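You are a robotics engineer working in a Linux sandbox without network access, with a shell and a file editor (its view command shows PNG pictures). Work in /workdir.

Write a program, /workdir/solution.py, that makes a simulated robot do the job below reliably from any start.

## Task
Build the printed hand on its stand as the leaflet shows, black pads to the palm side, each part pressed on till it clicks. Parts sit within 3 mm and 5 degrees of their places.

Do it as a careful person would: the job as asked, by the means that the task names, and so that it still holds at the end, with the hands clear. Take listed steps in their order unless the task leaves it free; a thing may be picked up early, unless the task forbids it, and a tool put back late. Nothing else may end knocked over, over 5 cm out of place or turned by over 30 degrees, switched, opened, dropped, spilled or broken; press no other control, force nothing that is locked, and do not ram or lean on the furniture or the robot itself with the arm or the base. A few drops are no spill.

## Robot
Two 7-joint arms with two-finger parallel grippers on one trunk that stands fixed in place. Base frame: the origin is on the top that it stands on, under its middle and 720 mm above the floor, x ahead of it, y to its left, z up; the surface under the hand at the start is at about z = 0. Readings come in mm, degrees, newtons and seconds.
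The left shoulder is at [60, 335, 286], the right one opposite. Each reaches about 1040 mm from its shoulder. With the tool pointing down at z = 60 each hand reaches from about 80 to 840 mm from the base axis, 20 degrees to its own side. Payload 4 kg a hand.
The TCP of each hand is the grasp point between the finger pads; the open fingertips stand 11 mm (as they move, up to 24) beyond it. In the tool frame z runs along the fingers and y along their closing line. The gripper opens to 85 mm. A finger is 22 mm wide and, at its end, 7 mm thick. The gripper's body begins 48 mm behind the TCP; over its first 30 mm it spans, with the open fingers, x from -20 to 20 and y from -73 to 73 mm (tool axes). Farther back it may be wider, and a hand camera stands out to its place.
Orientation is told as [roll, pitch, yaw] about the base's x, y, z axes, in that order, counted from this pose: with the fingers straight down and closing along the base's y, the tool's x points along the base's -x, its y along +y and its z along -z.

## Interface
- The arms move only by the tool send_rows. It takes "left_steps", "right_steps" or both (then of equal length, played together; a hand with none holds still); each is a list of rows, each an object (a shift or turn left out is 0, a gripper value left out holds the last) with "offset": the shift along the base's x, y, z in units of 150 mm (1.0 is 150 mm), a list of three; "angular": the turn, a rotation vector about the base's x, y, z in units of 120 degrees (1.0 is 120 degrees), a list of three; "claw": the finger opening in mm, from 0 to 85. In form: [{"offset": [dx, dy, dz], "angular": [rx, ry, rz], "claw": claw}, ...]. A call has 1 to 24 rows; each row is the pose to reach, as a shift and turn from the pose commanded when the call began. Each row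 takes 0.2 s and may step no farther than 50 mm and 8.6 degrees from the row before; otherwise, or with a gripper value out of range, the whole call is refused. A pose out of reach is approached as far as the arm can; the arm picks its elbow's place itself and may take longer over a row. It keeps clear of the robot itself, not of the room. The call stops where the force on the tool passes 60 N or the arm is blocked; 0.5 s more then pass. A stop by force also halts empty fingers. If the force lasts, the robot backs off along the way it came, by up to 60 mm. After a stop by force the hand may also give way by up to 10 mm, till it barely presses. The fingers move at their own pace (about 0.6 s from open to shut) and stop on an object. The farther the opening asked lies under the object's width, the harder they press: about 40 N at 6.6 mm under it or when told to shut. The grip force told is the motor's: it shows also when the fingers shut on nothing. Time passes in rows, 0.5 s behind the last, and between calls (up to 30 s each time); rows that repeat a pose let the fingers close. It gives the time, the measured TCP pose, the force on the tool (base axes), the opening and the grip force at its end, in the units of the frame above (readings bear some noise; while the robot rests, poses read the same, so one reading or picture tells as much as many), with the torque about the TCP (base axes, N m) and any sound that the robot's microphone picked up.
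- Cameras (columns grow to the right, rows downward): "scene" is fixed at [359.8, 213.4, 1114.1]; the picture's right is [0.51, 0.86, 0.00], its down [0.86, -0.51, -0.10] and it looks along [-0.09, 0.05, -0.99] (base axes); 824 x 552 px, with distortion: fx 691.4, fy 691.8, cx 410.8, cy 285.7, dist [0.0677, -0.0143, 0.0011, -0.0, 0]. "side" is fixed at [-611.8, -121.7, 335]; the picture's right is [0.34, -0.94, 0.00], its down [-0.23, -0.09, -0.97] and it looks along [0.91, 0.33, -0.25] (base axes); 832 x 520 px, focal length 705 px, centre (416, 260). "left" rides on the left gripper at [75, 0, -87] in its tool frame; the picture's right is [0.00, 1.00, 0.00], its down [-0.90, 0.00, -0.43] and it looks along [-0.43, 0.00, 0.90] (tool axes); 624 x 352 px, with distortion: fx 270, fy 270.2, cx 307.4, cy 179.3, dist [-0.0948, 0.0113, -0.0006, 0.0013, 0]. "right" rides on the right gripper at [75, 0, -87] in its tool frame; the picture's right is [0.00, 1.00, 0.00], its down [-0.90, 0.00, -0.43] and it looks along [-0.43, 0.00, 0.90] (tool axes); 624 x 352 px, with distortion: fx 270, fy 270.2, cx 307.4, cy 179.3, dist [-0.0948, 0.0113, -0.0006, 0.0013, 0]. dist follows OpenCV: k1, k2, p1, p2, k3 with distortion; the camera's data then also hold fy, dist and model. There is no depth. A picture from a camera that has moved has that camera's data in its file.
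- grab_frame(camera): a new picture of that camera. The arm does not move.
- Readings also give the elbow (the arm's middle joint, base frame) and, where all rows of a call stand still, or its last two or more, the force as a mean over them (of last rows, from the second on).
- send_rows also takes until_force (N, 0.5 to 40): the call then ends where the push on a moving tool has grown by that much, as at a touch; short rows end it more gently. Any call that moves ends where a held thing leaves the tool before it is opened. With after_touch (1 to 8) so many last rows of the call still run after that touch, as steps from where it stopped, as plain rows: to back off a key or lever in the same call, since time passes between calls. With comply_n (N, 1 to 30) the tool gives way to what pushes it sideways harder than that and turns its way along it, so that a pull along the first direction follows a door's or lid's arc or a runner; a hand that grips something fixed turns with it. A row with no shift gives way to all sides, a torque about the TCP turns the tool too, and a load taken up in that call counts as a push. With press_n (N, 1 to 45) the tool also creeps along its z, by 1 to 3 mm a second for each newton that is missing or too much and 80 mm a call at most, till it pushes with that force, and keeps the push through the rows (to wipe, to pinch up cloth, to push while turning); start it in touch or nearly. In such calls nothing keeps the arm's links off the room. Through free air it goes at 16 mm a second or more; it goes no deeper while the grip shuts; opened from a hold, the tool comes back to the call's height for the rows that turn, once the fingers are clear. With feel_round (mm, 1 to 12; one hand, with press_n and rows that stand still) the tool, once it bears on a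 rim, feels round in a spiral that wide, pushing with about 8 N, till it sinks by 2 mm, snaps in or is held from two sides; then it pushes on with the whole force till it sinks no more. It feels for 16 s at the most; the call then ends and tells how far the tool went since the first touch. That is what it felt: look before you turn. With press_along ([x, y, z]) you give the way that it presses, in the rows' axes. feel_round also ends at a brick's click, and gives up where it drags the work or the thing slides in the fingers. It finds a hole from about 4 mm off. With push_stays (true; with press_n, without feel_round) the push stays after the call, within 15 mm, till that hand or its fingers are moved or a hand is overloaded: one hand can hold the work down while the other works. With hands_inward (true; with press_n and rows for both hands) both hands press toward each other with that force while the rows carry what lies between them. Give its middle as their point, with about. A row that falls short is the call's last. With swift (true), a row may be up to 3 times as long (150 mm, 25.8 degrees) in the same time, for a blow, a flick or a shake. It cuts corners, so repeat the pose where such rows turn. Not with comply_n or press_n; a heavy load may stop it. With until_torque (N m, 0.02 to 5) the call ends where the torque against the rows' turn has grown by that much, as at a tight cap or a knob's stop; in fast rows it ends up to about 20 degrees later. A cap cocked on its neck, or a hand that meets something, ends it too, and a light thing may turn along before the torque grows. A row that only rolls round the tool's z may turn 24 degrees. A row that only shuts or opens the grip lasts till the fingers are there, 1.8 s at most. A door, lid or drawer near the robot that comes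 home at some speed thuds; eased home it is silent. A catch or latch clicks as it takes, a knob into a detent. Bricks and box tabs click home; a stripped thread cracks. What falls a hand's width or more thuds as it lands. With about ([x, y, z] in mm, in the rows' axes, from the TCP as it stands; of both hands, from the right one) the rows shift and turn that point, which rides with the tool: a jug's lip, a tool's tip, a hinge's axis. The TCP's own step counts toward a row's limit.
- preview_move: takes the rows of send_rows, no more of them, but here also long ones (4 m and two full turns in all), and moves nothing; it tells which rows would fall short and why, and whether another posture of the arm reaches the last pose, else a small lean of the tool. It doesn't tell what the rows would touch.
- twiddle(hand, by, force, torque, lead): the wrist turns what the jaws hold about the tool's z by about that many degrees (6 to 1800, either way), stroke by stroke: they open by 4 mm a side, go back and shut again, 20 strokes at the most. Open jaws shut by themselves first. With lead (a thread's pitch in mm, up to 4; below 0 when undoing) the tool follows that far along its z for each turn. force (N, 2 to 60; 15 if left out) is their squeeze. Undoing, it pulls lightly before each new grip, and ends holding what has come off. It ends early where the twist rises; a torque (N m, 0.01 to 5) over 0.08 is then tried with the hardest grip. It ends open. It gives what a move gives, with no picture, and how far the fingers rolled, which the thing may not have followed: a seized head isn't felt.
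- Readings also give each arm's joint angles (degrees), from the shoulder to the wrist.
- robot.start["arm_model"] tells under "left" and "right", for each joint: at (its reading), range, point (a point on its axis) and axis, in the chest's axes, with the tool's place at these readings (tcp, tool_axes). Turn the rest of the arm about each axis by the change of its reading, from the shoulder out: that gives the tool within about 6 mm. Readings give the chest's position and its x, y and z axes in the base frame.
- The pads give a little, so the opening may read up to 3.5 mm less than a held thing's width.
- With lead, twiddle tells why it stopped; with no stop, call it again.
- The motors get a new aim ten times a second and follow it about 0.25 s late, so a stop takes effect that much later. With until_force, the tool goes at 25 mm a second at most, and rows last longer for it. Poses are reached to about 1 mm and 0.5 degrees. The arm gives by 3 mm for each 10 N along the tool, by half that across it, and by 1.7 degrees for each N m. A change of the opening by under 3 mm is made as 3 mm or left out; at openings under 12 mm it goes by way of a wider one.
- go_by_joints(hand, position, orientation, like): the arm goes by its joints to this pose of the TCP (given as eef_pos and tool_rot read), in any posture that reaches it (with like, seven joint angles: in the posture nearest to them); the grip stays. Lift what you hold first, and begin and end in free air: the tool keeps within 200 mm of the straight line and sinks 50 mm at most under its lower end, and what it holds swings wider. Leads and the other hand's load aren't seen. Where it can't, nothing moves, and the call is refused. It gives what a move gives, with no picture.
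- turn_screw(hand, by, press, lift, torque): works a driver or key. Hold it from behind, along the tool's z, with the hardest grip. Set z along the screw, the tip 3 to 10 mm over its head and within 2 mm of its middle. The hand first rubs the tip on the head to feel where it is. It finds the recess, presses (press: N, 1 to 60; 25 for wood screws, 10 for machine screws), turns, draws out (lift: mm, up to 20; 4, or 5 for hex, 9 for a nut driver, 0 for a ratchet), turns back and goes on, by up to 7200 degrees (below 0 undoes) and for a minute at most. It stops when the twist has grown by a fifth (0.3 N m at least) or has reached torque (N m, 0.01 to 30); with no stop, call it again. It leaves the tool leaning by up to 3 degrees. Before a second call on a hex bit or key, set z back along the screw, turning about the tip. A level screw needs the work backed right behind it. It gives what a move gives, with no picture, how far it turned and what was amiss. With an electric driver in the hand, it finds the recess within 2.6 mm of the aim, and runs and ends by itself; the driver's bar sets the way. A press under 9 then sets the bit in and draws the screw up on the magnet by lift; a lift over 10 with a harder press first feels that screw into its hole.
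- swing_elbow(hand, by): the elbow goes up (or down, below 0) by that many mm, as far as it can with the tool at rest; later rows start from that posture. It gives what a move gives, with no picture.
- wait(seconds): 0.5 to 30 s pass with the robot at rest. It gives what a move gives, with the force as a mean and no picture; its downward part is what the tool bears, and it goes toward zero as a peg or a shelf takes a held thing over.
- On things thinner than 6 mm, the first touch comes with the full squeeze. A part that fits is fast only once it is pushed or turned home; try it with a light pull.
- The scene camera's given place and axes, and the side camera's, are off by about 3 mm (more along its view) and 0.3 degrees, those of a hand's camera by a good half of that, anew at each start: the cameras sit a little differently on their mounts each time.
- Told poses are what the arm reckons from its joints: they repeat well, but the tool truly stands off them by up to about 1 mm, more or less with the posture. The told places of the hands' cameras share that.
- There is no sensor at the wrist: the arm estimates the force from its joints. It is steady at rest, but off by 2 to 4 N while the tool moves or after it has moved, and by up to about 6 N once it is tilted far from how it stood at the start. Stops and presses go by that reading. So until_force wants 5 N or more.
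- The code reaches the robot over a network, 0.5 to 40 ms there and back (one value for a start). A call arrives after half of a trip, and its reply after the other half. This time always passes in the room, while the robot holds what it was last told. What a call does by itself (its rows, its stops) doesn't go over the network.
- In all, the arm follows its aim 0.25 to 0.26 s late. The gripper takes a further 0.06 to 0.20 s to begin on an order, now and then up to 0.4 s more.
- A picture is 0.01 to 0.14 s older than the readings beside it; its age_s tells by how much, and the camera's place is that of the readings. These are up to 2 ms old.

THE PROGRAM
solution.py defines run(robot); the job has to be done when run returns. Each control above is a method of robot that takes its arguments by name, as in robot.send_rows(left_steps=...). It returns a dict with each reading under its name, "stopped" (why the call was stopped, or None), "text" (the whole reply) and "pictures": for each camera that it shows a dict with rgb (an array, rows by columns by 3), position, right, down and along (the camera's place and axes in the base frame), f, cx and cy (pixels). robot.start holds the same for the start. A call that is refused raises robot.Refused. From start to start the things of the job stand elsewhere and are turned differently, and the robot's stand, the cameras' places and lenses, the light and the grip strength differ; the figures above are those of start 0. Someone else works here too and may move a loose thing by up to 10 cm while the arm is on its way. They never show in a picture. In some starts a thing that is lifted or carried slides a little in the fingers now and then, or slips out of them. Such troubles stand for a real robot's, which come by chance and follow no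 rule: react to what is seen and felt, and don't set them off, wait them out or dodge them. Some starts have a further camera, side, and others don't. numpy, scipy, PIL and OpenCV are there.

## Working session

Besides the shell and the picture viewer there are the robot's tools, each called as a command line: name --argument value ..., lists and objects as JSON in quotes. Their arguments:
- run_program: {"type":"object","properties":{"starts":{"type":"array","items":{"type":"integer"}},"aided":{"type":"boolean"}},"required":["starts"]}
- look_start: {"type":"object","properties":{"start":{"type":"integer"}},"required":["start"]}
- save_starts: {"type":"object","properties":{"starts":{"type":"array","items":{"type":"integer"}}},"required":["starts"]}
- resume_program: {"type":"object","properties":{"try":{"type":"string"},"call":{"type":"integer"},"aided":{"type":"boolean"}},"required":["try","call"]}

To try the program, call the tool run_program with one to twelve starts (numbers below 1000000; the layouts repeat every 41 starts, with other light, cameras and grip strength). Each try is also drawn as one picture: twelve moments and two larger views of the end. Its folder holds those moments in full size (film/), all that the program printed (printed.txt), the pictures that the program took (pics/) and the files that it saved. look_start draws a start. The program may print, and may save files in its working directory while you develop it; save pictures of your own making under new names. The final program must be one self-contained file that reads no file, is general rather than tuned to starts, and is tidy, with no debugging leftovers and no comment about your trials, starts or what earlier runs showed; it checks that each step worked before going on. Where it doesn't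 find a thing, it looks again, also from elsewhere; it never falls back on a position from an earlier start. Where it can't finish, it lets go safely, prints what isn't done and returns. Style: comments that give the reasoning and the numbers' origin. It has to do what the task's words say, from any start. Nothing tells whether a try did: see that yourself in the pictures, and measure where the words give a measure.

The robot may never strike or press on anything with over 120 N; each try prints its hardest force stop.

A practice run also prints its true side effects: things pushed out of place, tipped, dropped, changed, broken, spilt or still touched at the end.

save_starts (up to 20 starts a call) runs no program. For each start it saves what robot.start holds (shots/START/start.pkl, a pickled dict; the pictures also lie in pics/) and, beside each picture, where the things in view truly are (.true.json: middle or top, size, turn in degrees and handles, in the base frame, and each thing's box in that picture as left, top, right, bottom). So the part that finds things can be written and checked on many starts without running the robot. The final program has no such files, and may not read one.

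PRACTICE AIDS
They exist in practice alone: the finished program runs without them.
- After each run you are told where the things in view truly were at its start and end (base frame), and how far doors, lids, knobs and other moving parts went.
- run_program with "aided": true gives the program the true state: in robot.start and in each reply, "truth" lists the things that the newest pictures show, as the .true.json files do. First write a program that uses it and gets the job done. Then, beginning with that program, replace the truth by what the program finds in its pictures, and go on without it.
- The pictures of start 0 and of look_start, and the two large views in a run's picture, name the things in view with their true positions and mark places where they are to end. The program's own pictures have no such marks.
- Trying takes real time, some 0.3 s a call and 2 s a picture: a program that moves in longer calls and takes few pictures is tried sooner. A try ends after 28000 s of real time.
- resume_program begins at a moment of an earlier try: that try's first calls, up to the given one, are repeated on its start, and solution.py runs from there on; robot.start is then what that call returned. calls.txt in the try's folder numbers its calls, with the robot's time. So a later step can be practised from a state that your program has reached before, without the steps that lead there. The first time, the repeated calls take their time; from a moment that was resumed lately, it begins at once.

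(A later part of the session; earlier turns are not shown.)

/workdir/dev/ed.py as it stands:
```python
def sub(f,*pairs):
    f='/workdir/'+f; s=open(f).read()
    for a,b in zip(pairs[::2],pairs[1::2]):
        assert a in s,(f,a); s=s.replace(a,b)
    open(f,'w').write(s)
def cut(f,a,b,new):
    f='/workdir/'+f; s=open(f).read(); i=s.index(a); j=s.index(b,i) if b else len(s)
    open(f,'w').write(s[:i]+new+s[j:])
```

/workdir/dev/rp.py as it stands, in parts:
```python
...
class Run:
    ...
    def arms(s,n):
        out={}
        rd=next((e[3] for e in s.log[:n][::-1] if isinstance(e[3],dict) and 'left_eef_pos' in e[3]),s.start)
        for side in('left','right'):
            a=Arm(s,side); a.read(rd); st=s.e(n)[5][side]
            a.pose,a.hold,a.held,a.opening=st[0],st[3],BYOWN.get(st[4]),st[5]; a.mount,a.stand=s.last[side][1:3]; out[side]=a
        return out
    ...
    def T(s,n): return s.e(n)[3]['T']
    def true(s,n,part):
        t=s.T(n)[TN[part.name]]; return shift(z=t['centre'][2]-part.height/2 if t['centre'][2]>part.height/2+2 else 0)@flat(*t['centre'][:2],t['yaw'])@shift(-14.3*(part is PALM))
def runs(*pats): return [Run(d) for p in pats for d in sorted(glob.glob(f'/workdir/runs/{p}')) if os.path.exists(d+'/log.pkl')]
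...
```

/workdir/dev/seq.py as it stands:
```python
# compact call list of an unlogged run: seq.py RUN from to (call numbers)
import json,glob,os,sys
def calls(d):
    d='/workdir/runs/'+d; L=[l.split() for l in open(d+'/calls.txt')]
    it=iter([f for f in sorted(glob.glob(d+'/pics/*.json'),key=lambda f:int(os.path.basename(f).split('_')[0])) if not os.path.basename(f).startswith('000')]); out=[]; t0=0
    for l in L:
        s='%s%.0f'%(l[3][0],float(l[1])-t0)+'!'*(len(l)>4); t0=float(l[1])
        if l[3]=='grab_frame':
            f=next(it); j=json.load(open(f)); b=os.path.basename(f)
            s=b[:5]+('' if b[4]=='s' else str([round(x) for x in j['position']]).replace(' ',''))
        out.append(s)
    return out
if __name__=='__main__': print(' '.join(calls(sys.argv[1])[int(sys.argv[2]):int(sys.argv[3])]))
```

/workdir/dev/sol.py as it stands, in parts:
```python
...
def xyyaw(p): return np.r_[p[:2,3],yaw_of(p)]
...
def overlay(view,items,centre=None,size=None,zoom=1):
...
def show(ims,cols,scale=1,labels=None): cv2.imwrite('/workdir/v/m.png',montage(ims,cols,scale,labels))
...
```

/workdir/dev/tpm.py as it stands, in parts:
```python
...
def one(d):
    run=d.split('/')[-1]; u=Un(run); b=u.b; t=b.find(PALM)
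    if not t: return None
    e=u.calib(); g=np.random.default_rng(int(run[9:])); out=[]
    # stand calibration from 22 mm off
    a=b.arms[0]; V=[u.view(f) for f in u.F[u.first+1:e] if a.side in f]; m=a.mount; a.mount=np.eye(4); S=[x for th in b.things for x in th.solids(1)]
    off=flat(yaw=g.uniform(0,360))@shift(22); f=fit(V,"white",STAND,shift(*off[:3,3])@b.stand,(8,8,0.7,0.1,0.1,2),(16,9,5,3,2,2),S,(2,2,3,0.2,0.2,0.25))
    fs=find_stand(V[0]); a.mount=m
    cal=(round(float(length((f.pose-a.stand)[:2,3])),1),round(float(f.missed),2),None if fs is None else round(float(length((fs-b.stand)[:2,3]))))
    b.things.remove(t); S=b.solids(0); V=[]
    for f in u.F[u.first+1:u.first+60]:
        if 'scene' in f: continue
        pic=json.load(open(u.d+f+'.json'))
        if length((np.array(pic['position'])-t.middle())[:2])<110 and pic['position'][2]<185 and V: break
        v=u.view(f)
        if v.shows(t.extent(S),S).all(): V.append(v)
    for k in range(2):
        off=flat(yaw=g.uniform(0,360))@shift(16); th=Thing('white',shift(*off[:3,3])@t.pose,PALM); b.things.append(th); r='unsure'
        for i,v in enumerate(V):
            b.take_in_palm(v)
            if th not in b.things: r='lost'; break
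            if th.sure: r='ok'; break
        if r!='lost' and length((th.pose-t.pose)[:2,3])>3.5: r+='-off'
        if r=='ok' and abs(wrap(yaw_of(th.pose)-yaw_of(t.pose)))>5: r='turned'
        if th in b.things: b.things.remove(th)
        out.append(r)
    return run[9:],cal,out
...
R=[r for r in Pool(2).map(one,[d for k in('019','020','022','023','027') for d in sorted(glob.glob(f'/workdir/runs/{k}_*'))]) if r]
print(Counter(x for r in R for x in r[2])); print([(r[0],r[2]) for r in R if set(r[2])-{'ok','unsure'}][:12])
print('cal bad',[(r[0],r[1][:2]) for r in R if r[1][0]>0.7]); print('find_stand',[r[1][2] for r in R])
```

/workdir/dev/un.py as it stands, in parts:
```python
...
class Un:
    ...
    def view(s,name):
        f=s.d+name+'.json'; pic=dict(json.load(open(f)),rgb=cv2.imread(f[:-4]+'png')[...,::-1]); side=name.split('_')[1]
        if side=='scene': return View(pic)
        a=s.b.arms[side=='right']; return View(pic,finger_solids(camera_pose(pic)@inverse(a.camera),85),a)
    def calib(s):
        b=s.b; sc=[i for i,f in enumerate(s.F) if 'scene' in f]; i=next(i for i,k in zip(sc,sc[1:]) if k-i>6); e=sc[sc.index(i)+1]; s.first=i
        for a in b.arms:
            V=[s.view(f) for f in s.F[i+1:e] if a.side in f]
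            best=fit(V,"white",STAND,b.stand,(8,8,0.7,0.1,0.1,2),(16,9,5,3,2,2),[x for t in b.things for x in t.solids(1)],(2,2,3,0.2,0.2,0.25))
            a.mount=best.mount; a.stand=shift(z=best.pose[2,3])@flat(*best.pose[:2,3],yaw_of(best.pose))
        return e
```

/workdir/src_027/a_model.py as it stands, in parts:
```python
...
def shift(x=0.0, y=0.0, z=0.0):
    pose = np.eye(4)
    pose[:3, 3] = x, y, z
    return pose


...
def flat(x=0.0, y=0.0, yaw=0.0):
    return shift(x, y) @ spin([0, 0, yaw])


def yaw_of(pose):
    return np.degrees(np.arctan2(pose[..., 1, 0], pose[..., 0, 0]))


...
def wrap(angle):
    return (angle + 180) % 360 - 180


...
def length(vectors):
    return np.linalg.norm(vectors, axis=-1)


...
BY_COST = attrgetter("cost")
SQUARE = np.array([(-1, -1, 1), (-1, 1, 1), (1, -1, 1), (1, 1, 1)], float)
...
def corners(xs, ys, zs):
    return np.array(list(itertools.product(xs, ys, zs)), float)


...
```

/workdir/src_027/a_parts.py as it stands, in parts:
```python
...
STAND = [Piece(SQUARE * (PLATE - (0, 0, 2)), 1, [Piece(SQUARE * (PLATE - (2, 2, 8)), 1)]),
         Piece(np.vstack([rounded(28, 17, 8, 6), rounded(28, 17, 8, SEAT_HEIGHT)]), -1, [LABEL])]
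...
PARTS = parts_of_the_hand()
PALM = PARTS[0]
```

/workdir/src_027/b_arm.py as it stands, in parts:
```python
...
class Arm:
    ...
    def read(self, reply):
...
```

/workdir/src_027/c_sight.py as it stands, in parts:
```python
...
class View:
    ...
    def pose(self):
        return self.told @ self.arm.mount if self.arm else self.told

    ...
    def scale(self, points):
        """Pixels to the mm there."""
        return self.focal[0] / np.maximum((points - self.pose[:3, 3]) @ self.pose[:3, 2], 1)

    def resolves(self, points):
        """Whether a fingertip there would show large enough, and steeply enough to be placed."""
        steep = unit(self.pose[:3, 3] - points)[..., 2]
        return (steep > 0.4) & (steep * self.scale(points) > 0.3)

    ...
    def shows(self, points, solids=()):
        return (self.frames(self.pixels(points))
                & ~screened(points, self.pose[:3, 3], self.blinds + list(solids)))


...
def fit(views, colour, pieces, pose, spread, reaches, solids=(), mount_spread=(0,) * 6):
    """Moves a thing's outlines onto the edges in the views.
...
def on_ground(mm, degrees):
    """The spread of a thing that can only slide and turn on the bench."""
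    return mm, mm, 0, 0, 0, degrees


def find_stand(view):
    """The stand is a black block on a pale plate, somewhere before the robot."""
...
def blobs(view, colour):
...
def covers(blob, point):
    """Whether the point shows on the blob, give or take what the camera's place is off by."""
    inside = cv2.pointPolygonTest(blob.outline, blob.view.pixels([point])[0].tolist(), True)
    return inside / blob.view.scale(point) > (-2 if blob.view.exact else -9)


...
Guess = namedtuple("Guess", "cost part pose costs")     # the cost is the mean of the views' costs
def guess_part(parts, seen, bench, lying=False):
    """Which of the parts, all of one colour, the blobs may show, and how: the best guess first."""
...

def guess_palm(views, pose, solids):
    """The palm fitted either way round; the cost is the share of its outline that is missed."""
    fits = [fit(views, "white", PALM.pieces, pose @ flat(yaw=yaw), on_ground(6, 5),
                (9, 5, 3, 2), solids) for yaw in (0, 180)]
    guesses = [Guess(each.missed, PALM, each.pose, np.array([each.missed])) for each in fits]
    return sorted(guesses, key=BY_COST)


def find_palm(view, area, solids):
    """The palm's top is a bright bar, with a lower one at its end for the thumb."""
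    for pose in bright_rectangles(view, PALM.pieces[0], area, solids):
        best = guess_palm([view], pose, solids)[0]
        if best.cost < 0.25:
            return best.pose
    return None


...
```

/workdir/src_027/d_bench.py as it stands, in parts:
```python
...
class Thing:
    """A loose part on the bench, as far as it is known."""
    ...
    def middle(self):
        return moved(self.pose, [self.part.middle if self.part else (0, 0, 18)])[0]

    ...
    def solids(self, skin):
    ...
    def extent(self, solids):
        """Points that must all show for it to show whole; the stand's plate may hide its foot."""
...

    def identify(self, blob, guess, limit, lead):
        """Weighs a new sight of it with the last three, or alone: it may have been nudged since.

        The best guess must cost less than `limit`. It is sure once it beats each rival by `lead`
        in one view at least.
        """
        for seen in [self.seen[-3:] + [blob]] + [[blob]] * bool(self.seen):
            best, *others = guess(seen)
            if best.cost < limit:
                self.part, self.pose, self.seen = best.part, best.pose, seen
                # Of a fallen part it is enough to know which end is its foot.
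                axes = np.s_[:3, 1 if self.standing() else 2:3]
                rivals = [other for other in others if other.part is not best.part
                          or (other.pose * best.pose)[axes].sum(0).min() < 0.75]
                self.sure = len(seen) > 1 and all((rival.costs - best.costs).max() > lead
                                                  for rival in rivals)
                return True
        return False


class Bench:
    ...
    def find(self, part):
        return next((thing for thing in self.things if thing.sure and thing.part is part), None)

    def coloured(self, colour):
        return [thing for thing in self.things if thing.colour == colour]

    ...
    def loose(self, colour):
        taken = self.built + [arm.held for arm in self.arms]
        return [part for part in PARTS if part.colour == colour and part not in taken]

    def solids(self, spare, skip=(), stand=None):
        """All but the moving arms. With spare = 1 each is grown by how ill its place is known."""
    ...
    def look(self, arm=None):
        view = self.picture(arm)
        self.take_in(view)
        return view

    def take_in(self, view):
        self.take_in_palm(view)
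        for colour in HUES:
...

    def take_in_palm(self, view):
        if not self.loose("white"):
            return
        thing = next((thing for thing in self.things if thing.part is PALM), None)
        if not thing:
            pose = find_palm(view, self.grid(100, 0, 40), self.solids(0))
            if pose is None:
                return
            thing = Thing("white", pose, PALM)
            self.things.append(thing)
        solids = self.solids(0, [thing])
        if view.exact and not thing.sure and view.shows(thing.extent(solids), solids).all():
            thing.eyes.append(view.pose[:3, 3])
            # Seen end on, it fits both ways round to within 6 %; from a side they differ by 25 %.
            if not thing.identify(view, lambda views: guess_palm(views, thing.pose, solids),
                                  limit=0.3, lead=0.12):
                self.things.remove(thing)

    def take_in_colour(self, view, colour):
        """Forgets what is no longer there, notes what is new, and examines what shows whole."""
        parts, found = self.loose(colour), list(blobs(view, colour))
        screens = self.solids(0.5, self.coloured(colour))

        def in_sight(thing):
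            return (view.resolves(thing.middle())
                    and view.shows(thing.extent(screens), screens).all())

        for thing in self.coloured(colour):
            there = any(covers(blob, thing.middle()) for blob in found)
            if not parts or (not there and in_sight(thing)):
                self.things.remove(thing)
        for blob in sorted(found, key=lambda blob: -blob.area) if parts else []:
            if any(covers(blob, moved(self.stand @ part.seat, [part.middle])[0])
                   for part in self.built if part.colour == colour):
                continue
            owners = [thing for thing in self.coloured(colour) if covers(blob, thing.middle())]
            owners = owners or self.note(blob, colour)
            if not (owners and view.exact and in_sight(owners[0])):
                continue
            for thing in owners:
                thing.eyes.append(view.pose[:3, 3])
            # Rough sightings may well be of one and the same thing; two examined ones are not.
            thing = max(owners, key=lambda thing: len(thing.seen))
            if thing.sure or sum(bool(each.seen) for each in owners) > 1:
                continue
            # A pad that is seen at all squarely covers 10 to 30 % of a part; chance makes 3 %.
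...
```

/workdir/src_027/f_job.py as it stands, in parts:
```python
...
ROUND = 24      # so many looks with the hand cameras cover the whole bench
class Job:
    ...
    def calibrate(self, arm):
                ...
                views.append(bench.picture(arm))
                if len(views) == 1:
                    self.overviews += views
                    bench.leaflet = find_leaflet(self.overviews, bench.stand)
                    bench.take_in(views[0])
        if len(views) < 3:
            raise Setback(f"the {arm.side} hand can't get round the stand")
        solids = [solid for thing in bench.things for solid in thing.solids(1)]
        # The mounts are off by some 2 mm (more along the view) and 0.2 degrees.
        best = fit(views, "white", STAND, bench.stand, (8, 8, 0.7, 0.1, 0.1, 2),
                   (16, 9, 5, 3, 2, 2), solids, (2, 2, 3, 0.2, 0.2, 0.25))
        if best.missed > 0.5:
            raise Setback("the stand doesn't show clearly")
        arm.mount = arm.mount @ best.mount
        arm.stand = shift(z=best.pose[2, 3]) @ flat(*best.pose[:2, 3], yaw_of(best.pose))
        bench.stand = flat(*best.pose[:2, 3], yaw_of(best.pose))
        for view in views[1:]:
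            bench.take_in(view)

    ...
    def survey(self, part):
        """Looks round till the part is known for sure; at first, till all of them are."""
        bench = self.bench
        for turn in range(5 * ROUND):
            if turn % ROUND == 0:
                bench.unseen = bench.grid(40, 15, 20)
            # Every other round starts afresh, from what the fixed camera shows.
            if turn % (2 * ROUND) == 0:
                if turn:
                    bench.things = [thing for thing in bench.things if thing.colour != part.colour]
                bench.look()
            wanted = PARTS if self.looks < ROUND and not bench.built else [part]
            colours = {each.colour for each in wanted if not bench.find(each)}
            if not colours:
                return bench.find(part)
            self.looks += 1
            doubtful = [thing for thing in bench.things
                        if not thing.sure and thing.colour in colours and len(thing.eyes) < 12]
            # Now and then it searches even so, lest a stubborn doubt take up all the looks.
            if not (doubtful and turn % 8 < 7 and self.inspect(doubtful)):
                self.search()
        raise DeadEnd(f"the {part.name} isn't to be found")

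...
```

```bash
cd /workdir/dev && export OMP_NUM_THREADS=1 OPENBLAS_NUM_THREADS=1 && cp stands.json stands_rough.json && cat > tst.py <<'E'
from un import *
def one(d):
    run=d.split('/')[-1]; u=Un(run); b=u.b; e=u.calib(); a=b.arms[0]; a.mount=np.eye(4)
    V=[u.view(f) for f in u.F[u.first+1:e] if a.side in f]; S=[x for th in b.things for x in th.solids(1)]
    fs=find_stand(V[0]); f=fit(V,"white",STAND,fs,(8,8,0.7,0.1,0.1,2),(16,9,5,3,2,2),S,(2,2,3,0.2,0.2,0.25))
    first=next(p for p in (find_stand(u.view(n)) for n in u.F[:12]) if p is not None)
    b.arms[1].mount=np.eye(4); fr=find_stand(u.view(next(n for n in u.F[u.first+1:e] if 'right' in n)))
    E=lambda p:-1 if p is None else round(float(length((p-f.pose)[:2,3])))
    return u.n,xyyaw(f.pose).round(1).tolist(),round(float(f.missed),2),E(first),E(fs),E(fr)
from multiprocessing import Pool
R=Pool(2).map(one,[d for k in('019','020','022','023','027') for d in sorted(glob.glob(f'/workdir/runs/{k}_*'))])
print('missed',sorted(r[2] for r in R)); print('scene',sorted(r[3] for r in R)); print('hand',sorted(r[4] for r in R)); print('right',sorted(r[5] for r in R))
S=json.load(open('stands.json'))
for r in R: S[str(r[0])]=r[1]
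json.dump(S,open('stands.json','w')); print(len({r[0] for r in R}))
E
timeout 570 python tst.py
```

```text
missed [0.01, 0.01, 0.01, 0.01, 0.01, 0.01, 0.01, 0.01, 0.01, 0.01, 0.01, 0.01, 0.01, 0.01, 0.01, 0.01, 0.01, 0.01, 0.01, 0.01, 0.02, 0.02, 0.02, 0.02, 0.02, 0.02, 0.02, 0.02, 0.02, 0.02, 0.02, 0.03, 0.03, 0.03, 0.03, 0.03, 0.03, 0.03, 0.03, 0.03, 0.03, 0.03, 0.03, 0.03, 0.04, 0.04, 0.04, 0.04, 0.04, 0.04, 0.04, 0.04, 0.06]
scene [0, 1, 1, 1, 1, 2, 2, 2, 2, 2, 3, 3, 3, 3, 3, 3, 4, 4, 4, 4, 4, 5, 5, 5, 5, 5, 5, 5, 5, 6, 6, 6, 6, 6, 7, 7, 7, 7, 7, 7, 7, 8, 10, 10, 10, 10, 10, 10, 11, 12, 13, 13, 13]
hand [0, 0, 1, 1, 1, 1, 1, 1, 1, 1, 1, 1, 1, 2, 2, 2, 2, 2, 2, 2, 2, 2, 2, 2, 2, 2, 2, 2, 2, 2, 2, 2, 2, 2, 2, 2, 2, 2, 3, 3, 3, 3, 3, 3, 3, 3, 3, 4, 4, 4, 4, 4, 5]
right [0, 0, 1, 1, 1, 1, 1, 1, 1, 1, 1, 1, 1, 1, 1, 1, 1, 1, 1, 2, 2, 2, 2, 2, 2, 2, 2, 2, 2, 2, 2, 2, 2, 2, 2, 3, 3, 3, 3, 3, 3, 3, 3, 3, 3, 3, 3, 3, 4, 4, 4, 4, 4]
41
```

```bash
cd /workdir/dev && export OMP_NUM_THREADS=1 OPENBLAS_NUM_THREADS=1 && python - <<'E'
from ed import *
sub('src/f_job.py','''        # The mounts are off by some 2 mm (more along the view) and 0.2 degrees.
        best = fit(views, "white", STAND, bench.stand, (8, 8, 0.7, 0.1, 0.1, 2),
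                   (16, 9, 5, 3, 2, 2), solids, (2, 2, 3, 0.2, 0.2, 0.25))
        if best.missed > 0.5:
''','''        # The fixed camera may place it 15 mm wrong, about as much as a fit pulls in.
        start = next(pose for pose in (find_stand(views[0]), bench.stand) if pose is not None)
        # The mounts are off by some 2 mm (more along the view) and 0.2 degrees.
        best = fit(views, "white", STAND, start, (8, 8, 0.7, 0.1, 0.1, 2), (16, 9, 5, 3, 2, 2),
                   solids, (2, 2, 3, 0.2, 0.2, 0.25))
        if best.missed > 0.3:       # a true fit misses under 10 %, a false one half or more
''')
sub('src/c_sight.py','''def guess_palm(views, pose, solids):
    """The palm fitted either way round; the cost is the share of its outline that is missed."""
    fits = [fit(views, "white", PALM.pieces, pose @ flat(yaw=yaw), on_ground(6, 5),
                (9, 5, 3, 2), solids) for yaw in (0, 180)]
    guesses = [Guess(each.missed, PALM, each.pose, np.array([each.missed])) for each in fits]
    return sorted(guesses, key=BY_COST)
''','''def guess_palm(views, poses, solids):
    """The palm's best fit either way round; the cost is the share of its outline that is missed."""
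    def judged(start):
        best = fit(views, "white", PALM.pieces, start, on_ground(6, 5), (9, 5, 3, 2), solids)
        return Guess(best.missed, PALM, best.pose, np.array([best.missed]))

    return sorted((min((judged(pose @ flat(yaw=yaw)) for pose in poses), key=BY_COST)
                   for yaw in (0, 180)), key=BY_COST)
''','guess_palm([view], pose, solids)[0]','guess_palm([view], [pose], solids)[0]')
sub('src/d_bench.py','''            # Seen end on, it fits both ways round to within 6 %; from a side they differ by 25 %.
            if not thing.identify(view, lambda views: guess_palm(views, thing.pose, solids),
''','''            # The fixed camera may place it 15 mm wrong, and a fit only pulls it in by 6 mm.
            starts = [thing.pose @ shift(*way) for way in corners((0, -12, 12), (0, -12, 12), [0])]
            # Seen end on, it fits both ways round to within 6 %; from a side they differ by 25 %.
            if not thing.identify(view, lambda views: guess_palm(views, starts, solids),
''')
E
python - <<'E'
s=open('tpm.py').read()
i=s.index("    # stand calibration"); j=s.index("    b.things.remove(t);")
s=s[:i]+"    cal=0\n"+s[j:]
s=s.replace("@shift(16)","@shift((3,16)[k])").replace("print(Counter(x for r in R for x in r[2]))","print([Counter(r[2][k] for r in R) for k in (0,1)])")
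s=s[:s.index("print('cal bad'")]
open('tpm.py','w').write(s)
E
time timeout 570 python tpm.py
```

```text
[Counter({'ok': 39, 'unsure': 8, 'lost': 6}), Counter({'ok': 36, 'lost': 8, 'unsure': 8, 'unsure-off': 1})]
[('80', ['lost', 'lost']), ('4106', ['lost', 'lost']), ('4125', ['lost', 'lost']), ('4133', ['lost', 'lost']), ('8226', ['ok', 'lost']), ('12307', ['lost', 'lost']), ('12324', ['ok', 'lost']), ('16426', ['ok', 'unsure-off']), ('16430', ['lost', 'lost'])]
real	1m59.437s
user	3m29.735s
sys	0m2.906s
```

```bash
cd /workdir/dev && export OMP_NUM_THREADS=1 OPENBLAS_NUM_THREADS=1 && cat > tpm2.py <<'E'
from un import *
ims=[];L=[]
for n in '80 4106 4125 4133 12307 16430 8226 12324'.split():
    run=glob.glob(f'/workdir/runs/0*_start{n}'); run=[r for r in run if '/021' not in r][-1].split('/')[-1]; u=Un(run); b=u.b; t=b.find(PALM); u.calib(); b.things.remove(t); S=b.solids(0); c=0
    for f in u.F[u.first+1:u.first+60]:
        if 'scene' in f: continue
        v=u.view(f)
        if v.shows(t.extent(S),S).all():
            G=guess_palm([v],[t.pose],S); z=int(v.scale(t.middle())*170)
            if G[0].cost>0.27 or (c==0 and n in('8226','12324')):
                ims.append(cv2.resize(overlay(v,[(PALM.pieces,t.pose,(0,0,255))],t.middle(),z,2),(240,240))); L.append(f'{n} {f[:5]} {G[0].cost:.2f} s{v.scale(t.middle()):.1f} {bool(v.resolves(t.middle()))}'); break
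            c+=1
show(ims,4,1,L)
E
python tpm2.py
```

```text
(no output)
```

View /workdir/v/m.png

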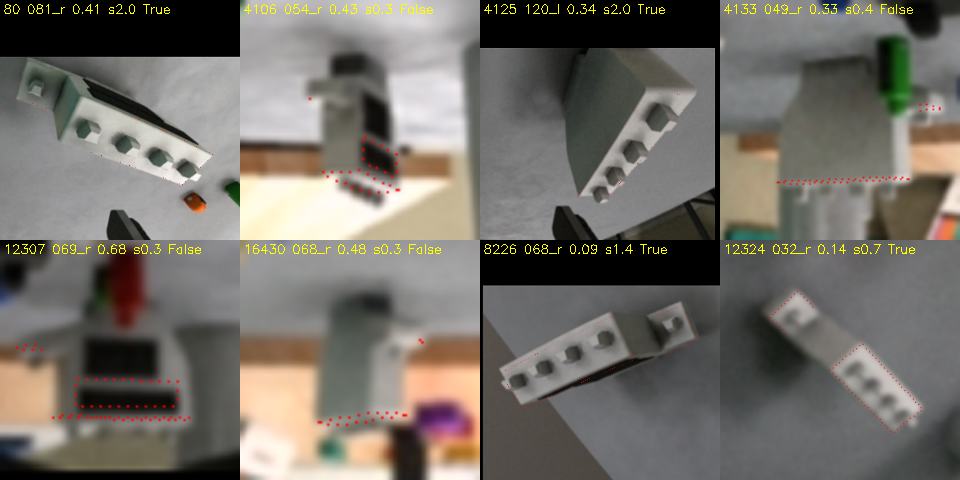

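```bash
cd /workdir/dev && export OMP_NUM_THREADS=1 OPENBLAS_NUM_THREADS=1 && python - <<'E'
from ed import *
cut('src/d_bench.py','''        solids = self.solids(0, [thing])
        if view.exact''','    def take_in_colour','''        solids = self.solids(0, [thing])
        if thing.sure or not (view.exact and thing.in_sight(view, solids)):
            return
        thing.eyes.append(view.pose[:3, 3])
        # The fixed camera may place it 15 mm wrong, and a fit only pulls it in by 6 mm.
        starts = [thing.pose @ shift(*way) for way in corners((0, -12, 12), (0, -12, 12), [0])]
        # Seen end on, it fits both ways round to within 6 %; from a side they differ by 25 %.
        fits = thing.identify(view, lambda views: guess_palm(views, starts, solids),
                              limit=0.3, lead=0.12)
        # From some sides the bench shines like its top, so one bad look doesn't rule it out.
        if not fits and len(thing.eyes) > len(thing.seen) + 1:
            self.things.remove(thing)

''')
sub('src/d_bench.py','''
        def in_sight(thing):
            return (view.resolves(thing.middle())
                    and view.shows(thing.extent(screens), screens).all())

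''','','not there and in_sight(thing)','not there and thing.in_sight(view, screens)','and in_sight(owners[0])','and owners[0].in_sight(view, screens)',
'''    def identify(''','''    def in_sight(self, view, solids):
        return view.resolves(self.middle()) and view.shows(self.extent(solids), solids).all()

    def identify(''')
sub('src/f_job.py','''            # Every other round starts afresh, from what the fixed camera shows.
            if turn % (2 * ROUND) == 0:
                if turn:
                    bench.things = [thing for thing in bench.things if thing.colour != part.colour]
                bench.look()
''','''            if turn and turn % (2 * ROUND) == 0:    # every other round starts afresh
                bench.things = [thing for thing in bench.things if thing.colour != part.colour]
            if turn % 8 == 0:       # by then the arms hide other places from the fixed camera
                bench.look()
''')
E
timeout 500 python tpm.py; grep -h "[a-z] *$" ../runs/027_start16429/calls.txt | awk 'NF>4' | cut -d' ' -f5- | sort | uniq -c; python slips.py | cut -c1-90
```

```text
[Counter({'ok': 42, 'unsure': 10, 'lost': 1}), Counter({'ok': 40, 'unsure': 8, 'unsure-off': 4, 'lost': 1})]
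[('80', ['unsure', 'unsure-off']), ('4125', ['lost', 'lost']), ('4133', ['unsure', 'unsure-off']), ('16400', ['unsure', 'unsure-off']), ('16426', ['ok', 'unsure-off'])]
/015_start0 go long orange link dt5.1 went148 z152 roll4 0
/015_start0 go long blue link dt2.0 went10 z109 roll3 0
/015_start0 go short blue link dt4.0 went68 z146 roll140 91
015_start12 go short orange link dt3.6 went256 z222 roll140 92
015_start14 go short green link dt4.4 went369 z449 roll139 91
015_start17 go short blue link dt0.7 went0 z132 roll1 0
018_start21 go thumb tip dt1.3 went61 z118 roll20 90
018_start21 go short blue link dt2.4 went164 z195 roll37 91
018_start22 go long green link dt1.9 went71 z149 roll26 91
018_start27 se palm dt1.1 went52 z134 roll22 0
018_start54 se long orange link dt1.4 went56 z97 roll2 0
018_start56 go thumb link dt2.7 went75 z162 roll2 0
018_start56 go short yellow link dt4.7 went203 z181 roll326 92
```

```bash
cd /workdir/dev && export OMP_NUM_THREADS=1 OPENBLAS_NUM_THREADS=1 && rm -rf ../src_027b && cp -r ../src ../src_027b && cat rp.py && cat > tpl.py <<'E'
from rp import *
ims=[];L=[]
for d in sorted(glob.glob('/workdir/runs/017_*')):
    r=Run(d.split('/')[-1]); t=r.T(r.grabs[-1][0])['white palm']; print(d[-8:],{k:t[k] for k in t if k not in('name','box')},[l.strip()[-32:] for l in open(d+'/out.txt') if 'DROPPED' in l])
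E
python tpl.py
```

```text
# replay helpers: views of a logged run
from sol import *
import os,types
BYOWN={p.name:p for p in PARTS}; TN={p.name:n for n,p in BYNAME.items()}
class Run:
    def __init__(s,name):
        s.dir=glob.glob(f'/workdir/runs/*{name}')[-1] if not os.path.isdir(name) else name; s.name=os.path.basename(s.dir).replace('start','')
        s.log=pickle.load(open(s.dir+'/log.pkl','rb')); s.start=pickle.load(open(s.dir+'/start.pkl','rb'))
        s.files=[f for f in sorted(glob.glob(s.dir+'/pics/*.png'),key=lambda f:int(os.path.basename(f).split('_')[0])) if not os.path.basename(f).startswith('000')]
        s.grabs=[e for e in s.log if e[1]=='grab_frame']; assert len(s.files)==len(s.grabs),(len(s.files),len(s.grabs))
        s.file={e[0]:f for e,f in zip(s.grabs,s.files)}
        s.last=[e for e in s.log if e[5]][-1][5]
    def e(s,n): return s.log[n-1]
    def pic(s,n): return dict(s.e(n)[3]['cam'],rgb=cv2.imread(s.file[n])[...,::-1])
    def arms(s,n):
        out={}
        rd=next((e[3] for e in s.log[:n][::-1] if isinstance(e[3],dict) and 'left_eef_pos' in e[3]),s.start)
        for side in('left','right'):
            a=Arm(s,side); a.read(rd); st=s.e(n)[5][side]
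            a.pose,a.hold,a.held,a.opening=st[0],st[3],BYOWN.get(st[4]),st[5]; a.mount,a.stand=s.last[side][1:3]; out[side]=a
        return out
    def view(s,n):
        A=s.arms(n); b=Bench.__new__(Bench); b.arms=list(A.values()); cam=s.e(n)[2]['camera']
        b.robot=types.SimpleNamespace(grab_frame=lambda camera:{'pictures':{camera:s.pic(n)}})
        v=b.picture(A.get(cam)); v.n=n; v.run=s; return v
    def tagged(s,*tags): return [e[0] for e in s.grabs if e[4] in tags]
    def T(s,n): return s.e(n)[3]['T']
    def true(s,n,part):
        t=s.T(n)[TN[part.name]]; return shift(z=t['centre'][2]-part.height/2 if t['centre'][2]>part.height/2+2 else 0)@flat(*t['centre'][:2],t['yaw'])@shift(-14.3*(part is PALM))
def runs(*pats): return [Run(d) for p in pats for d in sorted(glob.glob(f'/workdir/runs/{p}')) if os.path.exists(d+'/log.pkl')]
def bench_of(r):
    b=Bench(r); A=r.arms(len(r.log)); b.arms=list(A.values())
    for a in b.arms: a.held=None
    st=A['right'].stand; b.stand=flat(*st[:2,3],yaw_of(st)); t=r.T(r.grabs[-1][0])['leaflet']; b.leaflet=flat(*t['centre'][:2],t['yaw']); return b
def terr(r,n,t):
    P=r.true(n,t.part); return np.r_[(t.pose-P)[:2,3],wrap(yaw_of(t.pose)-yaw_of(P))]
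_start13 {'centre': [174.0, -191.0, 56.0], 'size': [122.0, 26.0, 94.0], 'yaw': -50.0, 'tilt': 66, 'foot_top_z': [-19.0, 131.0]} ['PPED palm [ 215.8 -234.6  146.3]']
_start15 {'centre': [388.0, -127.0, 29.0], 'size': [122.0, 26.0, 94.0], 'yaw': -108.0, 'tilt': 68, 'foot_top_z': [0.0, 59.0]} ['DROPPED palm [312.1 -99.  164. ]']
_start18 {'centre': [409.0, 461.0, 41.0], 'size': [122.0, 26.0, 94.0], 'yaw': -91.0, 'tilt': 148, 'foot_top_z': [-6.0, 88.0]} ['DROPPED palm [265.5 579.3 188.4]']
_start19 {'centre': [216.0, 83.0, 115.0], 'size': [122.0, 26.0, 94.0], 'yaw': -90.0, 'tilt': 0, 'foot_top_z': [68.0, 162.0]} ['DROPPED palm [245.1 234.9 142.1]']
```

```bash
cd /workdir/dev && export OMP_NUM_THREADS=1 OPENBLAS_NUM_THREADS=1 && cat > tpl.py <<'E'
from rp import *
ims=[];L=[]
for d in sorted(glob.glob('/workdir/runs/017_*'))[:3]:
    r=Run(d.split('/')[-1]); t=r.T(r.grabs[-1][0])['white palm']; c=np.array(t['centre']); n0=[int(l[1:].split()[0]) for l in open(d+'/out.txt') if 'DROPPED' in l][0]
    V=[]
    for e in r.grabs:
        if e[0]<=n0: continue
        v=r.view(e[0])
        if v.shows(c+SQUARE*(40,40,0)).all() and v.resolves(c): V.append(v)
    sc=[v for v in V if not v.arm][:1]; V=sc+sorted([v for v in V if v.arm],key=lambda v:-v.scale(c))
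    for v in (V*4)[:4]:
        ims.append(cv2.resize(overlay(v,[],c,int(v.scale(c)*200),2),(240,240))); L.append(f'{d[-2:]} {v.n}')
show(ims,4,1,L)
E
python tpl.py
```

```text
(no output)
```

View /workdir/v/m.png

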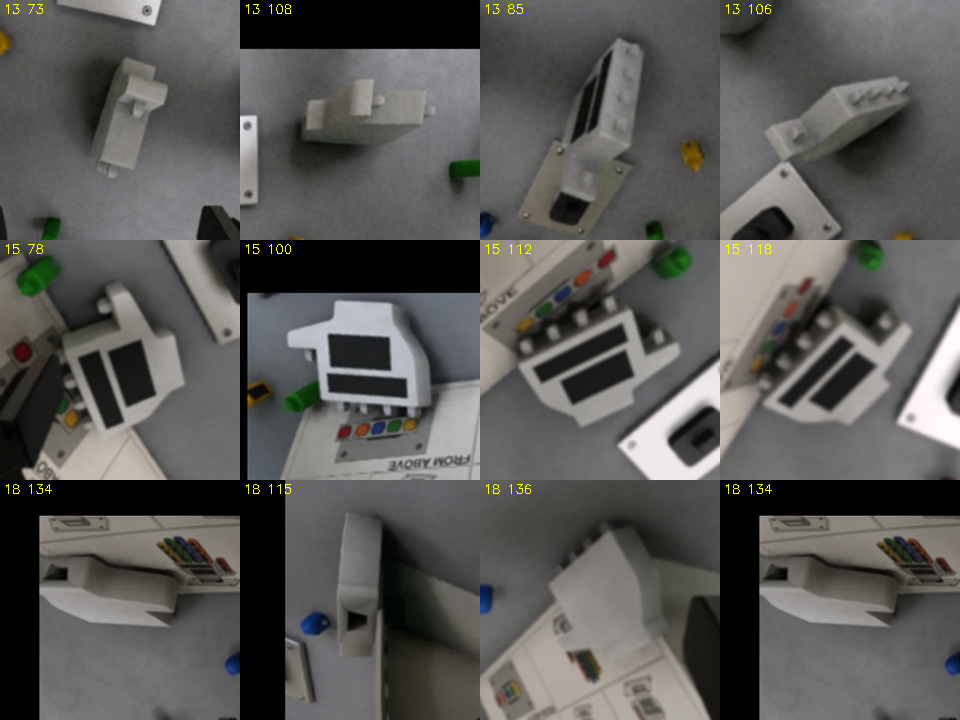

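```bash
cd /workdir/dev && export OMP_NUM_THREADS=1 OPENBLAS_NUM_THREADS=1 && cat > looks.py <<'E'
import seq,glob,sys
for k in sys.argv[1:]:
  out=[]
  for d in sorted(glob.glob(f'/workdir/runs/{k}_*')):
    C=seq.calls(d.split('/')[-1]); runs=[]; n=0
    for i,c in enumerate(C):
        if '[' in c: n+=1
        elif c[0]=='s' and '_' not in c and i+1<len(C) and C[i+1][0]=='s' and '_' not in C[i+1]:
            if n>5: runs.append(n)
            n=0
    out.append(f"{d.split('start')[1]}:{','.join(map(str,runs))}")
  print(' '.join(out))
E
python looks.py 019 020 022 023 027
```

```text
101:28,6 67:32,6,6 72:33 73:28 75:24,6 76:56 77:39 79:25 80:28 84:29
4103:27 4104:28,8 4106:54 4108:44 4116:27 4120:24 4125:43,7 4128:29 4133:32 4137:26 4140:25,6,6
8201:27,15 8210:29 8212:38,37,7 8213:62,6 8214:29,6 8215:39,6 8217:25 8225:40,42 8226:37 8237:26
12300:26 12305:25,6 12307:25,6 12309:25,6 12311:25,7 12318: 12321:38,7,6 12322:24,7 12323:37 12324:26 12327:27 12329:33
16400:26 16402:29 16411:34 16418:24,9 16419:28,6 16423:63 16426:30 16429:35,6,6,7,11 16430:28,7 16440:27
```

```bash
cd /workdir/dev && export OMP_NUM_THREADS=1 OPENBLAS_NUM_THREADS=1 && cat > tsv.py <<'E'
from un import *
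import seq
def one(run):
    u=Un(run); e=u.calib(); b=u.b; true={t.part:t for t in b.things}; b.things=[]; C=seq.calls(run)
    k=next(i for i,c in enumerate(C) if i>45 and c[0]=='s' and '_' not in c and C[i+1][0]=='s' and '_' not in C[i+1]); last=max(int(c[:3]) for c in C[:k] if '_' in c)
    hist=[]
    for f in u.F[u.first:]:
        if int(f[:3])>last: break
        b.take_in(u.view(f))
        hist.append({p:'S' if b.find(p) else '?' if p in true and any(t.colour==p.colour and length((t.middle()-true[p].middle())[:2])<25 for t in b.things) else '.' for p in PARTS})
    out=[run+' extra '+str([(t.colour,t.middle()[:2].round().tolist(),len(t.eyes)) for t in b.things if not t.sure])]
    for p in PARTS:
        s=''.join(h[p] for h in hist)
        if 'S' not in s[:30]: out.append(f"   {p.name:18} {true[p].middle()[:2].round().tolist() if p in true else None} {s}")
    return '\n'.join(out)
from multiprocessing import Pool
for l in Pool(2).imap(one,sys.argv[1:]): print(l,flush=True)
E
timeout 570 python tsv.py 019_start76 020_start4108 022_start8212 022_start8213 022_start8225 019_start77 022_start8215 023_start12321
```

```text
019_start76 extra []
   palm               [91.0, 179.0] ????????????????????????????????????SSSSSSSSSSSSSSSSSSSSS
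020_start4108 extra [('yellow', [644.0, 897.0], 0)]
   palm               [205.0, 691.0] ........................................?SSS
022_start8212 extra [('yellow', [479.0, 689.0], 0), ('green', [307.0, 301.0], 0)]
   palm               [310.0, 497.0] ..............................?SSSSSSS
022_start8213 extra []
   long orange link   [470.0, -280.0] ????????????????????????????????SSSSSSSSSSSSSSSSSSSSSSSSSSSSSSS
022_start8225 extra [('yellow', [-29.0, 69.0], 13), ('orange', [151.0, 107.0], 1), ('green', [372.0, 165.0], 0)]
   short yellow link  [428.0, 359.0] ??????????????????????????????????????SS
   yellow fingertip   [-29.0, 70.0] ????????????????????????????????????????
   green fingertip    [426.0, 199.0] ???????????...??????????????????????SSSS
019_start77 extra []
022_start8215 extra []
   palm               [372.0, 275.0] ???????????????????????????????????SSSS
023_start12321 extra []
```

```bash
cd /workdir/dev && export OMP_NUM_THREADS=1 OPENBLAS_NUM_THREADS=1 && cat > tid.py <<'E'
from un import *
u=Un(sys.argv[1]); u.calib(); b=u.b; part=BYNAME[sys.argv[2]]; t=b.find(part); lo,hi=map(int,sys.argv[3:5]); ims=[];L=[]
if lo>200: b.things=[x for x in b.things if PARTS.index(x.part)>=PARTS.index(part)]; b.built=PARTS[:PARTS.index(part)]
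S=b.solids(.5,b.coloured(part.colour)); b.things.remove(t); th=Thing(part.colour,t.pose)
for f in u.F:
    if not lo<=int(f[:3])<=hi or 'scene' in f: continue
    v=u.view(f)
    if not t.in_sight(v,S): continue
    bl=[x for x in blobs(v,part.colour) if covers(x,t.middle())]; txt='noblob'
    if bl:
        x=max(bl,key=lambda x:x.area); G=guess_part(b.loose(part.colour),[x],b)
        good=[g.cost for g in G if g.part is part and g.pose[2,2]>.9 and abs(wrap(yaw_of(g.pose)-yaw_of(t.pose)))<40]; bad=[g.cost for g in G if not(g.part is part and g.pose[2,2]>.9 and abs(wrap(yaw_of(g.pose)-yaw_of(t.pose)))<40)]
        txt=f'{min(good,default=9):.2f}/{min(bad):.2f}'
    ims.append(cv2.resize(overlay(v,[],t.middle(),int(v.scale(t.middle())*70),2),(150,150))); L.append(f[:3]+' '+txt)
show(ims[:24],8,1,L[:24]); print(len(ims),yaw_of(t.pose))
E
python tid.py 022_start8225 'yellow fingertip' 14 150; cp ../v/m.png ../v/m1.png; python tid.py 022_start8225 'short yellow link' 14 150; python -c "
import cv2,numpy as np
a,b=cv2.imread('../v/m1.png'),cv2.imread('../v/m.png'); w=max(a.shape[1],b.shape[1]); cv2.imwrite('../v/m.png',np.vstack([np.pad(x,((0,0),(0,w-x.shape[1]),(0,0))) for x in(a,b)]))"
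```

```text
14 167.0
9 129.0
```

View /workdir/v/m.png

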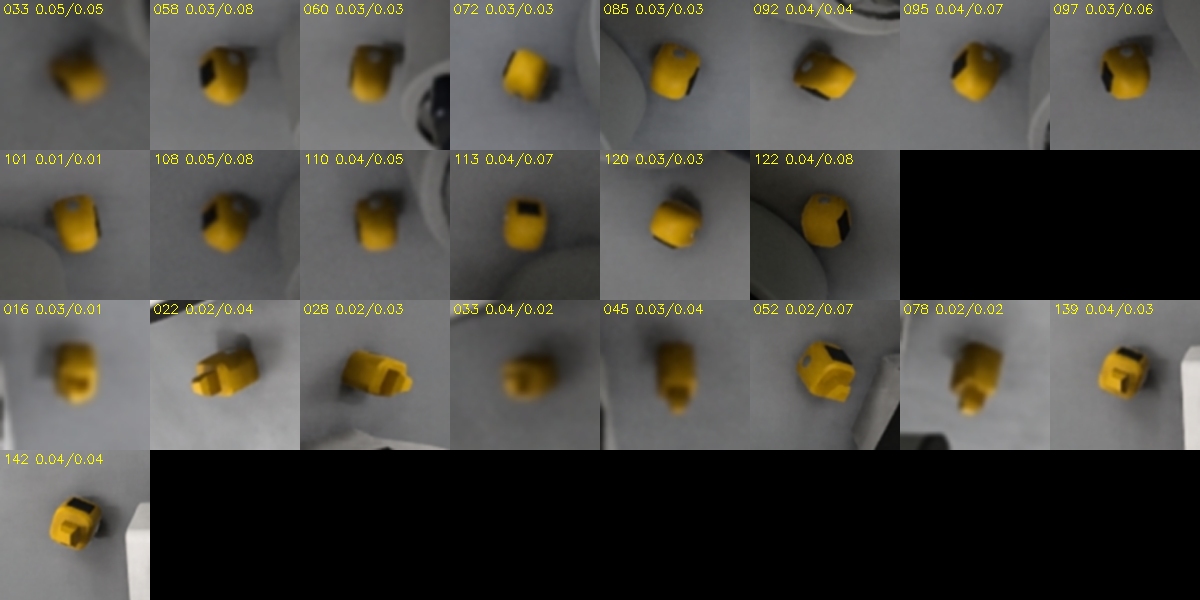

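```bash
cd /workdir/dev && export OMP_NUM_THREADS=1 OPENBLAS_NUM_THREADS=1 && cat > tlead.py <<'E'
from un import *
import seq
def one(d):
    run=d.split('/')[-1]
    if '12318' in run: return []
    u=Un(run); e=u.calib(); b=u.b; C=seq.calls(run); out=[]
    k=next(i for i,c in enumerate(C) if i>45 and c[0]=='s' and '_' not in c); last=max(int(c[:3]) for c in C[:k] if '_' in c)
    V=[u.view(f) for f in u.F[u.first:] if int(f[:3])<last and 'scene' not in f][:45]
    for t in b.things:
        part=t.part; S=b.solids(.5,b.coloured(part.colour)); seen=[]; n=0
        for v in V:
            if not t.in_sight(v,S): continue
            if part is PALM:
                seen=seen[-3:]+[v]; G=guess_palm(seen,[t.pose],S); lim=.3
                per=[np.array([fit([w],'white',PALM.pieces,g.pose,on_ground(1,1),(2,),S).missed for w in seen]) for g in G]
                G=[g._replace(costs=c) for g,c in zip(G,per)]
            else:
                bl=[x for x in blobs(v,part.colour) if covers(x,t.middle())]
                if not bl: continue
                x=max(bl,key=lambda x:x.area)
                if sum(covers(x,o.middle()) for o in b.coloured(part.colour))>1: continue
                G=guess_part(b.loose(part.colour),seen[-3:]+[x],b); lim=.15
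                if G[0].cost<lim: seen=seen[-3:]+[x]
            n+=1; best=G[0]
            if best.cost>lim or len(seen)<2: continue
            R=[o for o in G[1:] if o.part is not best.part or (o.pose*best.pose)[:3,1:3].sum(0).min()<.75]
            ok=best.part is part and best.pose[2,2]>.9 and abs(wrap(yaw_of(best.pose)-yaw_of(t.pose)))<30
            out.append((run[9:],part.name,n,bool(ok),min([(o.costs-best.costs).max() for o in R],default=1),min([(o.costs-best.costs).sum() for o in R],default=1),min([o.cost-best.cost for o in R],default=1)))
            if n>=14: break
    return out
from multiprocessing import Pool
R=sum(Pool(2,maxtasksperchild=1).map(one,[d for k in('019','020','022','023','027') for d in sorted(glob.glob(f'/workdir/runs/{k}_*'))],1),[])
pickle.dump(R,open('/workdir/v/lead.pkl','wb'))
E
cat > tlead2.py <<'E'
import pickle,numpy as np
A=pickle.load(open('/workdir/v/lead.pkl','rb'))
for nm,R in (('parts',[r for r in A if r[1]!='palm']),('palm',[r for r in A if r[1]=='palm'])):
    W=[r for r in R if not r[3]]; print(nm,len(R),'wrong',len(W))
    for k,t in ((4,'max'),(5,'sum'),(6,'mean')): print('  ',t,[(r[0],r[1][:9],r[2],round(float(r[k]),3)) for r in sorted(W,key=lambda r:-r[k])[:5]])
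E
python tlead.py; python tlead2.py
```

```text
Still running in the background as job /tmp/bash_jobs.1000/b7227bc63a4b (pid 2302).
```

```bash
cat /tmp/bash_jobs.1000/b7227bc63a4b/stdout /tmp/bash_jobs.1000/b7227bc63a4b/stderr | cut -c1-260; cd /workdir/dev; python - <<'E'
import pickle,numpy as np,collections
A=pickle.load(open('/workdir/v/lead.pkl','rb'))
T=collections.defaultdict(list)
for r in A: T[r[:2]].append(r)
def ev(name,rule,palm=False):
    c=collections.Counter(); ns=[]
    for k,R in T.items():
        if (k[1]=='palm')!=palm: continue
        r=next((r for r in R if rule(r)),None); c['never' if r is None else 'ok' if r[3] else 'WRONG']+=1
        if r: ns.append(r[2])
    print(name,dict(c),np.bincount(ns).tolist())
ev('now',lambda r:r[4]>.055); ev('late.03',lambda r:r[4]>(.055 if r[2]<6 else .03)); ev('max.04',lambda r:r[4]>.04)
ev('sum.055',lambda r:r[5]>.055); ev('either',lambda r:max(r[4:6])>.055); ev('sum.04',lambda r:r[5]>.04)
ev('palm now',lambda r:r[6]>.12,1); ev('palm max.15',lambda r:r[4]>.15,1); ev('palm sum.25',lambda r:r[5]>.25,1); ev('palm max.2',lambda r:r[4]>.2,1)
E
```

```text
parts 4073 wrong 144
   max [('16411', 'long gree', 2, 0.057), ('16429', 'long oran', 3, 0.047), ('12329', 'long oran', 3, 0.043), ('12323', 'long blue', 2, 0.038), ('12311', 'long gree', 2, 0.035)]
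   sum [('16411', 'long gree', 2, 0.087), ('12311', 'long gree', 2, 0.051), ('12324', 'long gree', 2, 0.044), ('4120', 'short ora', 3, 0.035), ('16429', 'long oran', 3, 0.033)]
   mean [('16411', 'long gree', 2, 0.044), ('12311', 'long gree', 2, 0.025), ('12324', 'long gree', 2, 0.022), ('16423', 'long blue', 2, 0.016), ('12323', 'long blue', 2, 0.013)]
palm 77 wrong 2
   max [('16423', 'palm', 2, 0.017), ('16423', 'palm', 3, 0.016)]
   sum [('16423', 'palm', 2, -0.175), ('16423', 'palm', 3, -0.388)]
   mean [('16423', 'palm', 2, 0.027), ('16423', 'palm', 3, 0.022)]
now {'ok': 693, 'never': 27, 'WRONG': 1} [0, 0, 245, 126, 111, 62, 58, 33, 23, 26, 5, 1, 3, 1]
late.03 {'ok': 704, 'never': 16, 'WRONG': 1} [0, 0, 245, 126, 111, 62, 89, 27, 23, 19, 3]
max.04 {'ok': 709, 'never': 10, 'WRONG': 2} [0, 0, 288, 136, 105, 49, 56, 30, 24, 18, 3, 1, 1]
sum.055 {'ok': 710, 'never': 10, 'WRONG': 1} [0, 0, 274, 139, 127, 59, 48, 26, 18, 19, 1]
either {'ok': 711, 'never': 9, 'WRONG': 1} [0, 0, 277, 142, 123, 59, 47, 26, 18, 19, 1]
sum.04 {'ok': 709, 'never': 9, 'WRONG': 3} [0, 0, 308, 162, 118, 63, 26, 17, 9, 9]
palm now {'ok': 38, 'never': 7} [0, 0, 33, 5]
palm max.15 {'ok': 42, 'never': 3} [0, 0, 37, 5]
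palm sum.25 {'ok': 40, 'never': 5} [0, 0, 34, 5, 1]
palm max.2 {'ok': 35, 'never': 10} [0, 0, 29, 5, 1]
```

```bash
cd /workdir/dev; cat > tlead3.py <<'E'
import pickle,numpy as np,collections
A=pickle.load(open('/workdir/v/lead.pkl','rb'))
T=collections.defaultdict(list)
for r in A: T[r[:2]].append(r)
def ev(name,rule,palm=False):
    c=collections.Counter(); ns=[]; nv=[]
    for k,R in T.items():
        if (k[1]=='palm')!=palm: continue
        r=next((r for r in R if rule(r)),None); c['never' if r is None else 'ok' if r[3] else 'WRONG']+=1
        if r: ns.append(r[2])
        else: nv.append(R[-1][2])
    print(name,dict(c),np.bincount(ns).tolist(),sorted(nv))
for n in range(2,15): print(n,sum(r[2]==n for r in A),[np.round(sorted(r[k] for r in A if r[2]==n and not r[3] and r[1]!='palm')[-3:],3).tolist() for k in(4,5)])
ev('decl',lambda r:r[4]>max(.03,.08-.01*r[2])); ev('decl sum',lambda r:r[5]>max(.04,.13-.02*r[2])); ev('a/n',lambda r:r[4]>.02+.085/r[2])
E
python tlead3.py
```

```text
2 762 [[0.035, 0.038, 0.057], [0.044, 0.051, 0.087]]
3 692 [[0.03, 0.043, 0.047], [0.026, 0.033, 0.035]]
4 615 [[0.01, 0.012, 0.019], [0.011, 0.015, 0.016]]
5 511 [[0.0, 0.001, 0.019], [0.0, 0.001, 0.005]]
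6 427 [[0.003, 0.008, 0.013], [0.002, 0.004, 0.019]]
7 338 [[0.0, 0.001, 0.001], [0.0, 0.001, 0.001]]
8 259 [[0.001], [0.001]]
9 196 [[], []]
10 145 [[0.001], [0.001]]
11 97 [[], []]
12 58 [[0.001], [0.002]]
13 31 [[], []]
14 19 [[0.01], [0.002]]
decl {'ok': 709, 'never': 12} [0, 0, 234, 157, 135, 59, 55, 25, 23, 19, 2] [2, 2, 2, 2, 3, 3, 3, 3, 4, 4, 5, 8]
decl sum {'ok': 701, 'never': 20} [0, 0, 194, 178, 170, 91, 30, 18, 11, 9] [2, 2, 2, 2, 2, 2, 2, 2, 2, 2, 2, 3, 3, 3, 3, 3, 3, 4, 4, 5]
a/n {'ok': 709, 'never': 12} [0, 0, 225, 169, 129, 55, 60, 26, 23, 20, 2] [2, 2, 2, 2, 2, 3, 3, 3, 4, 4, 5, 8]
```

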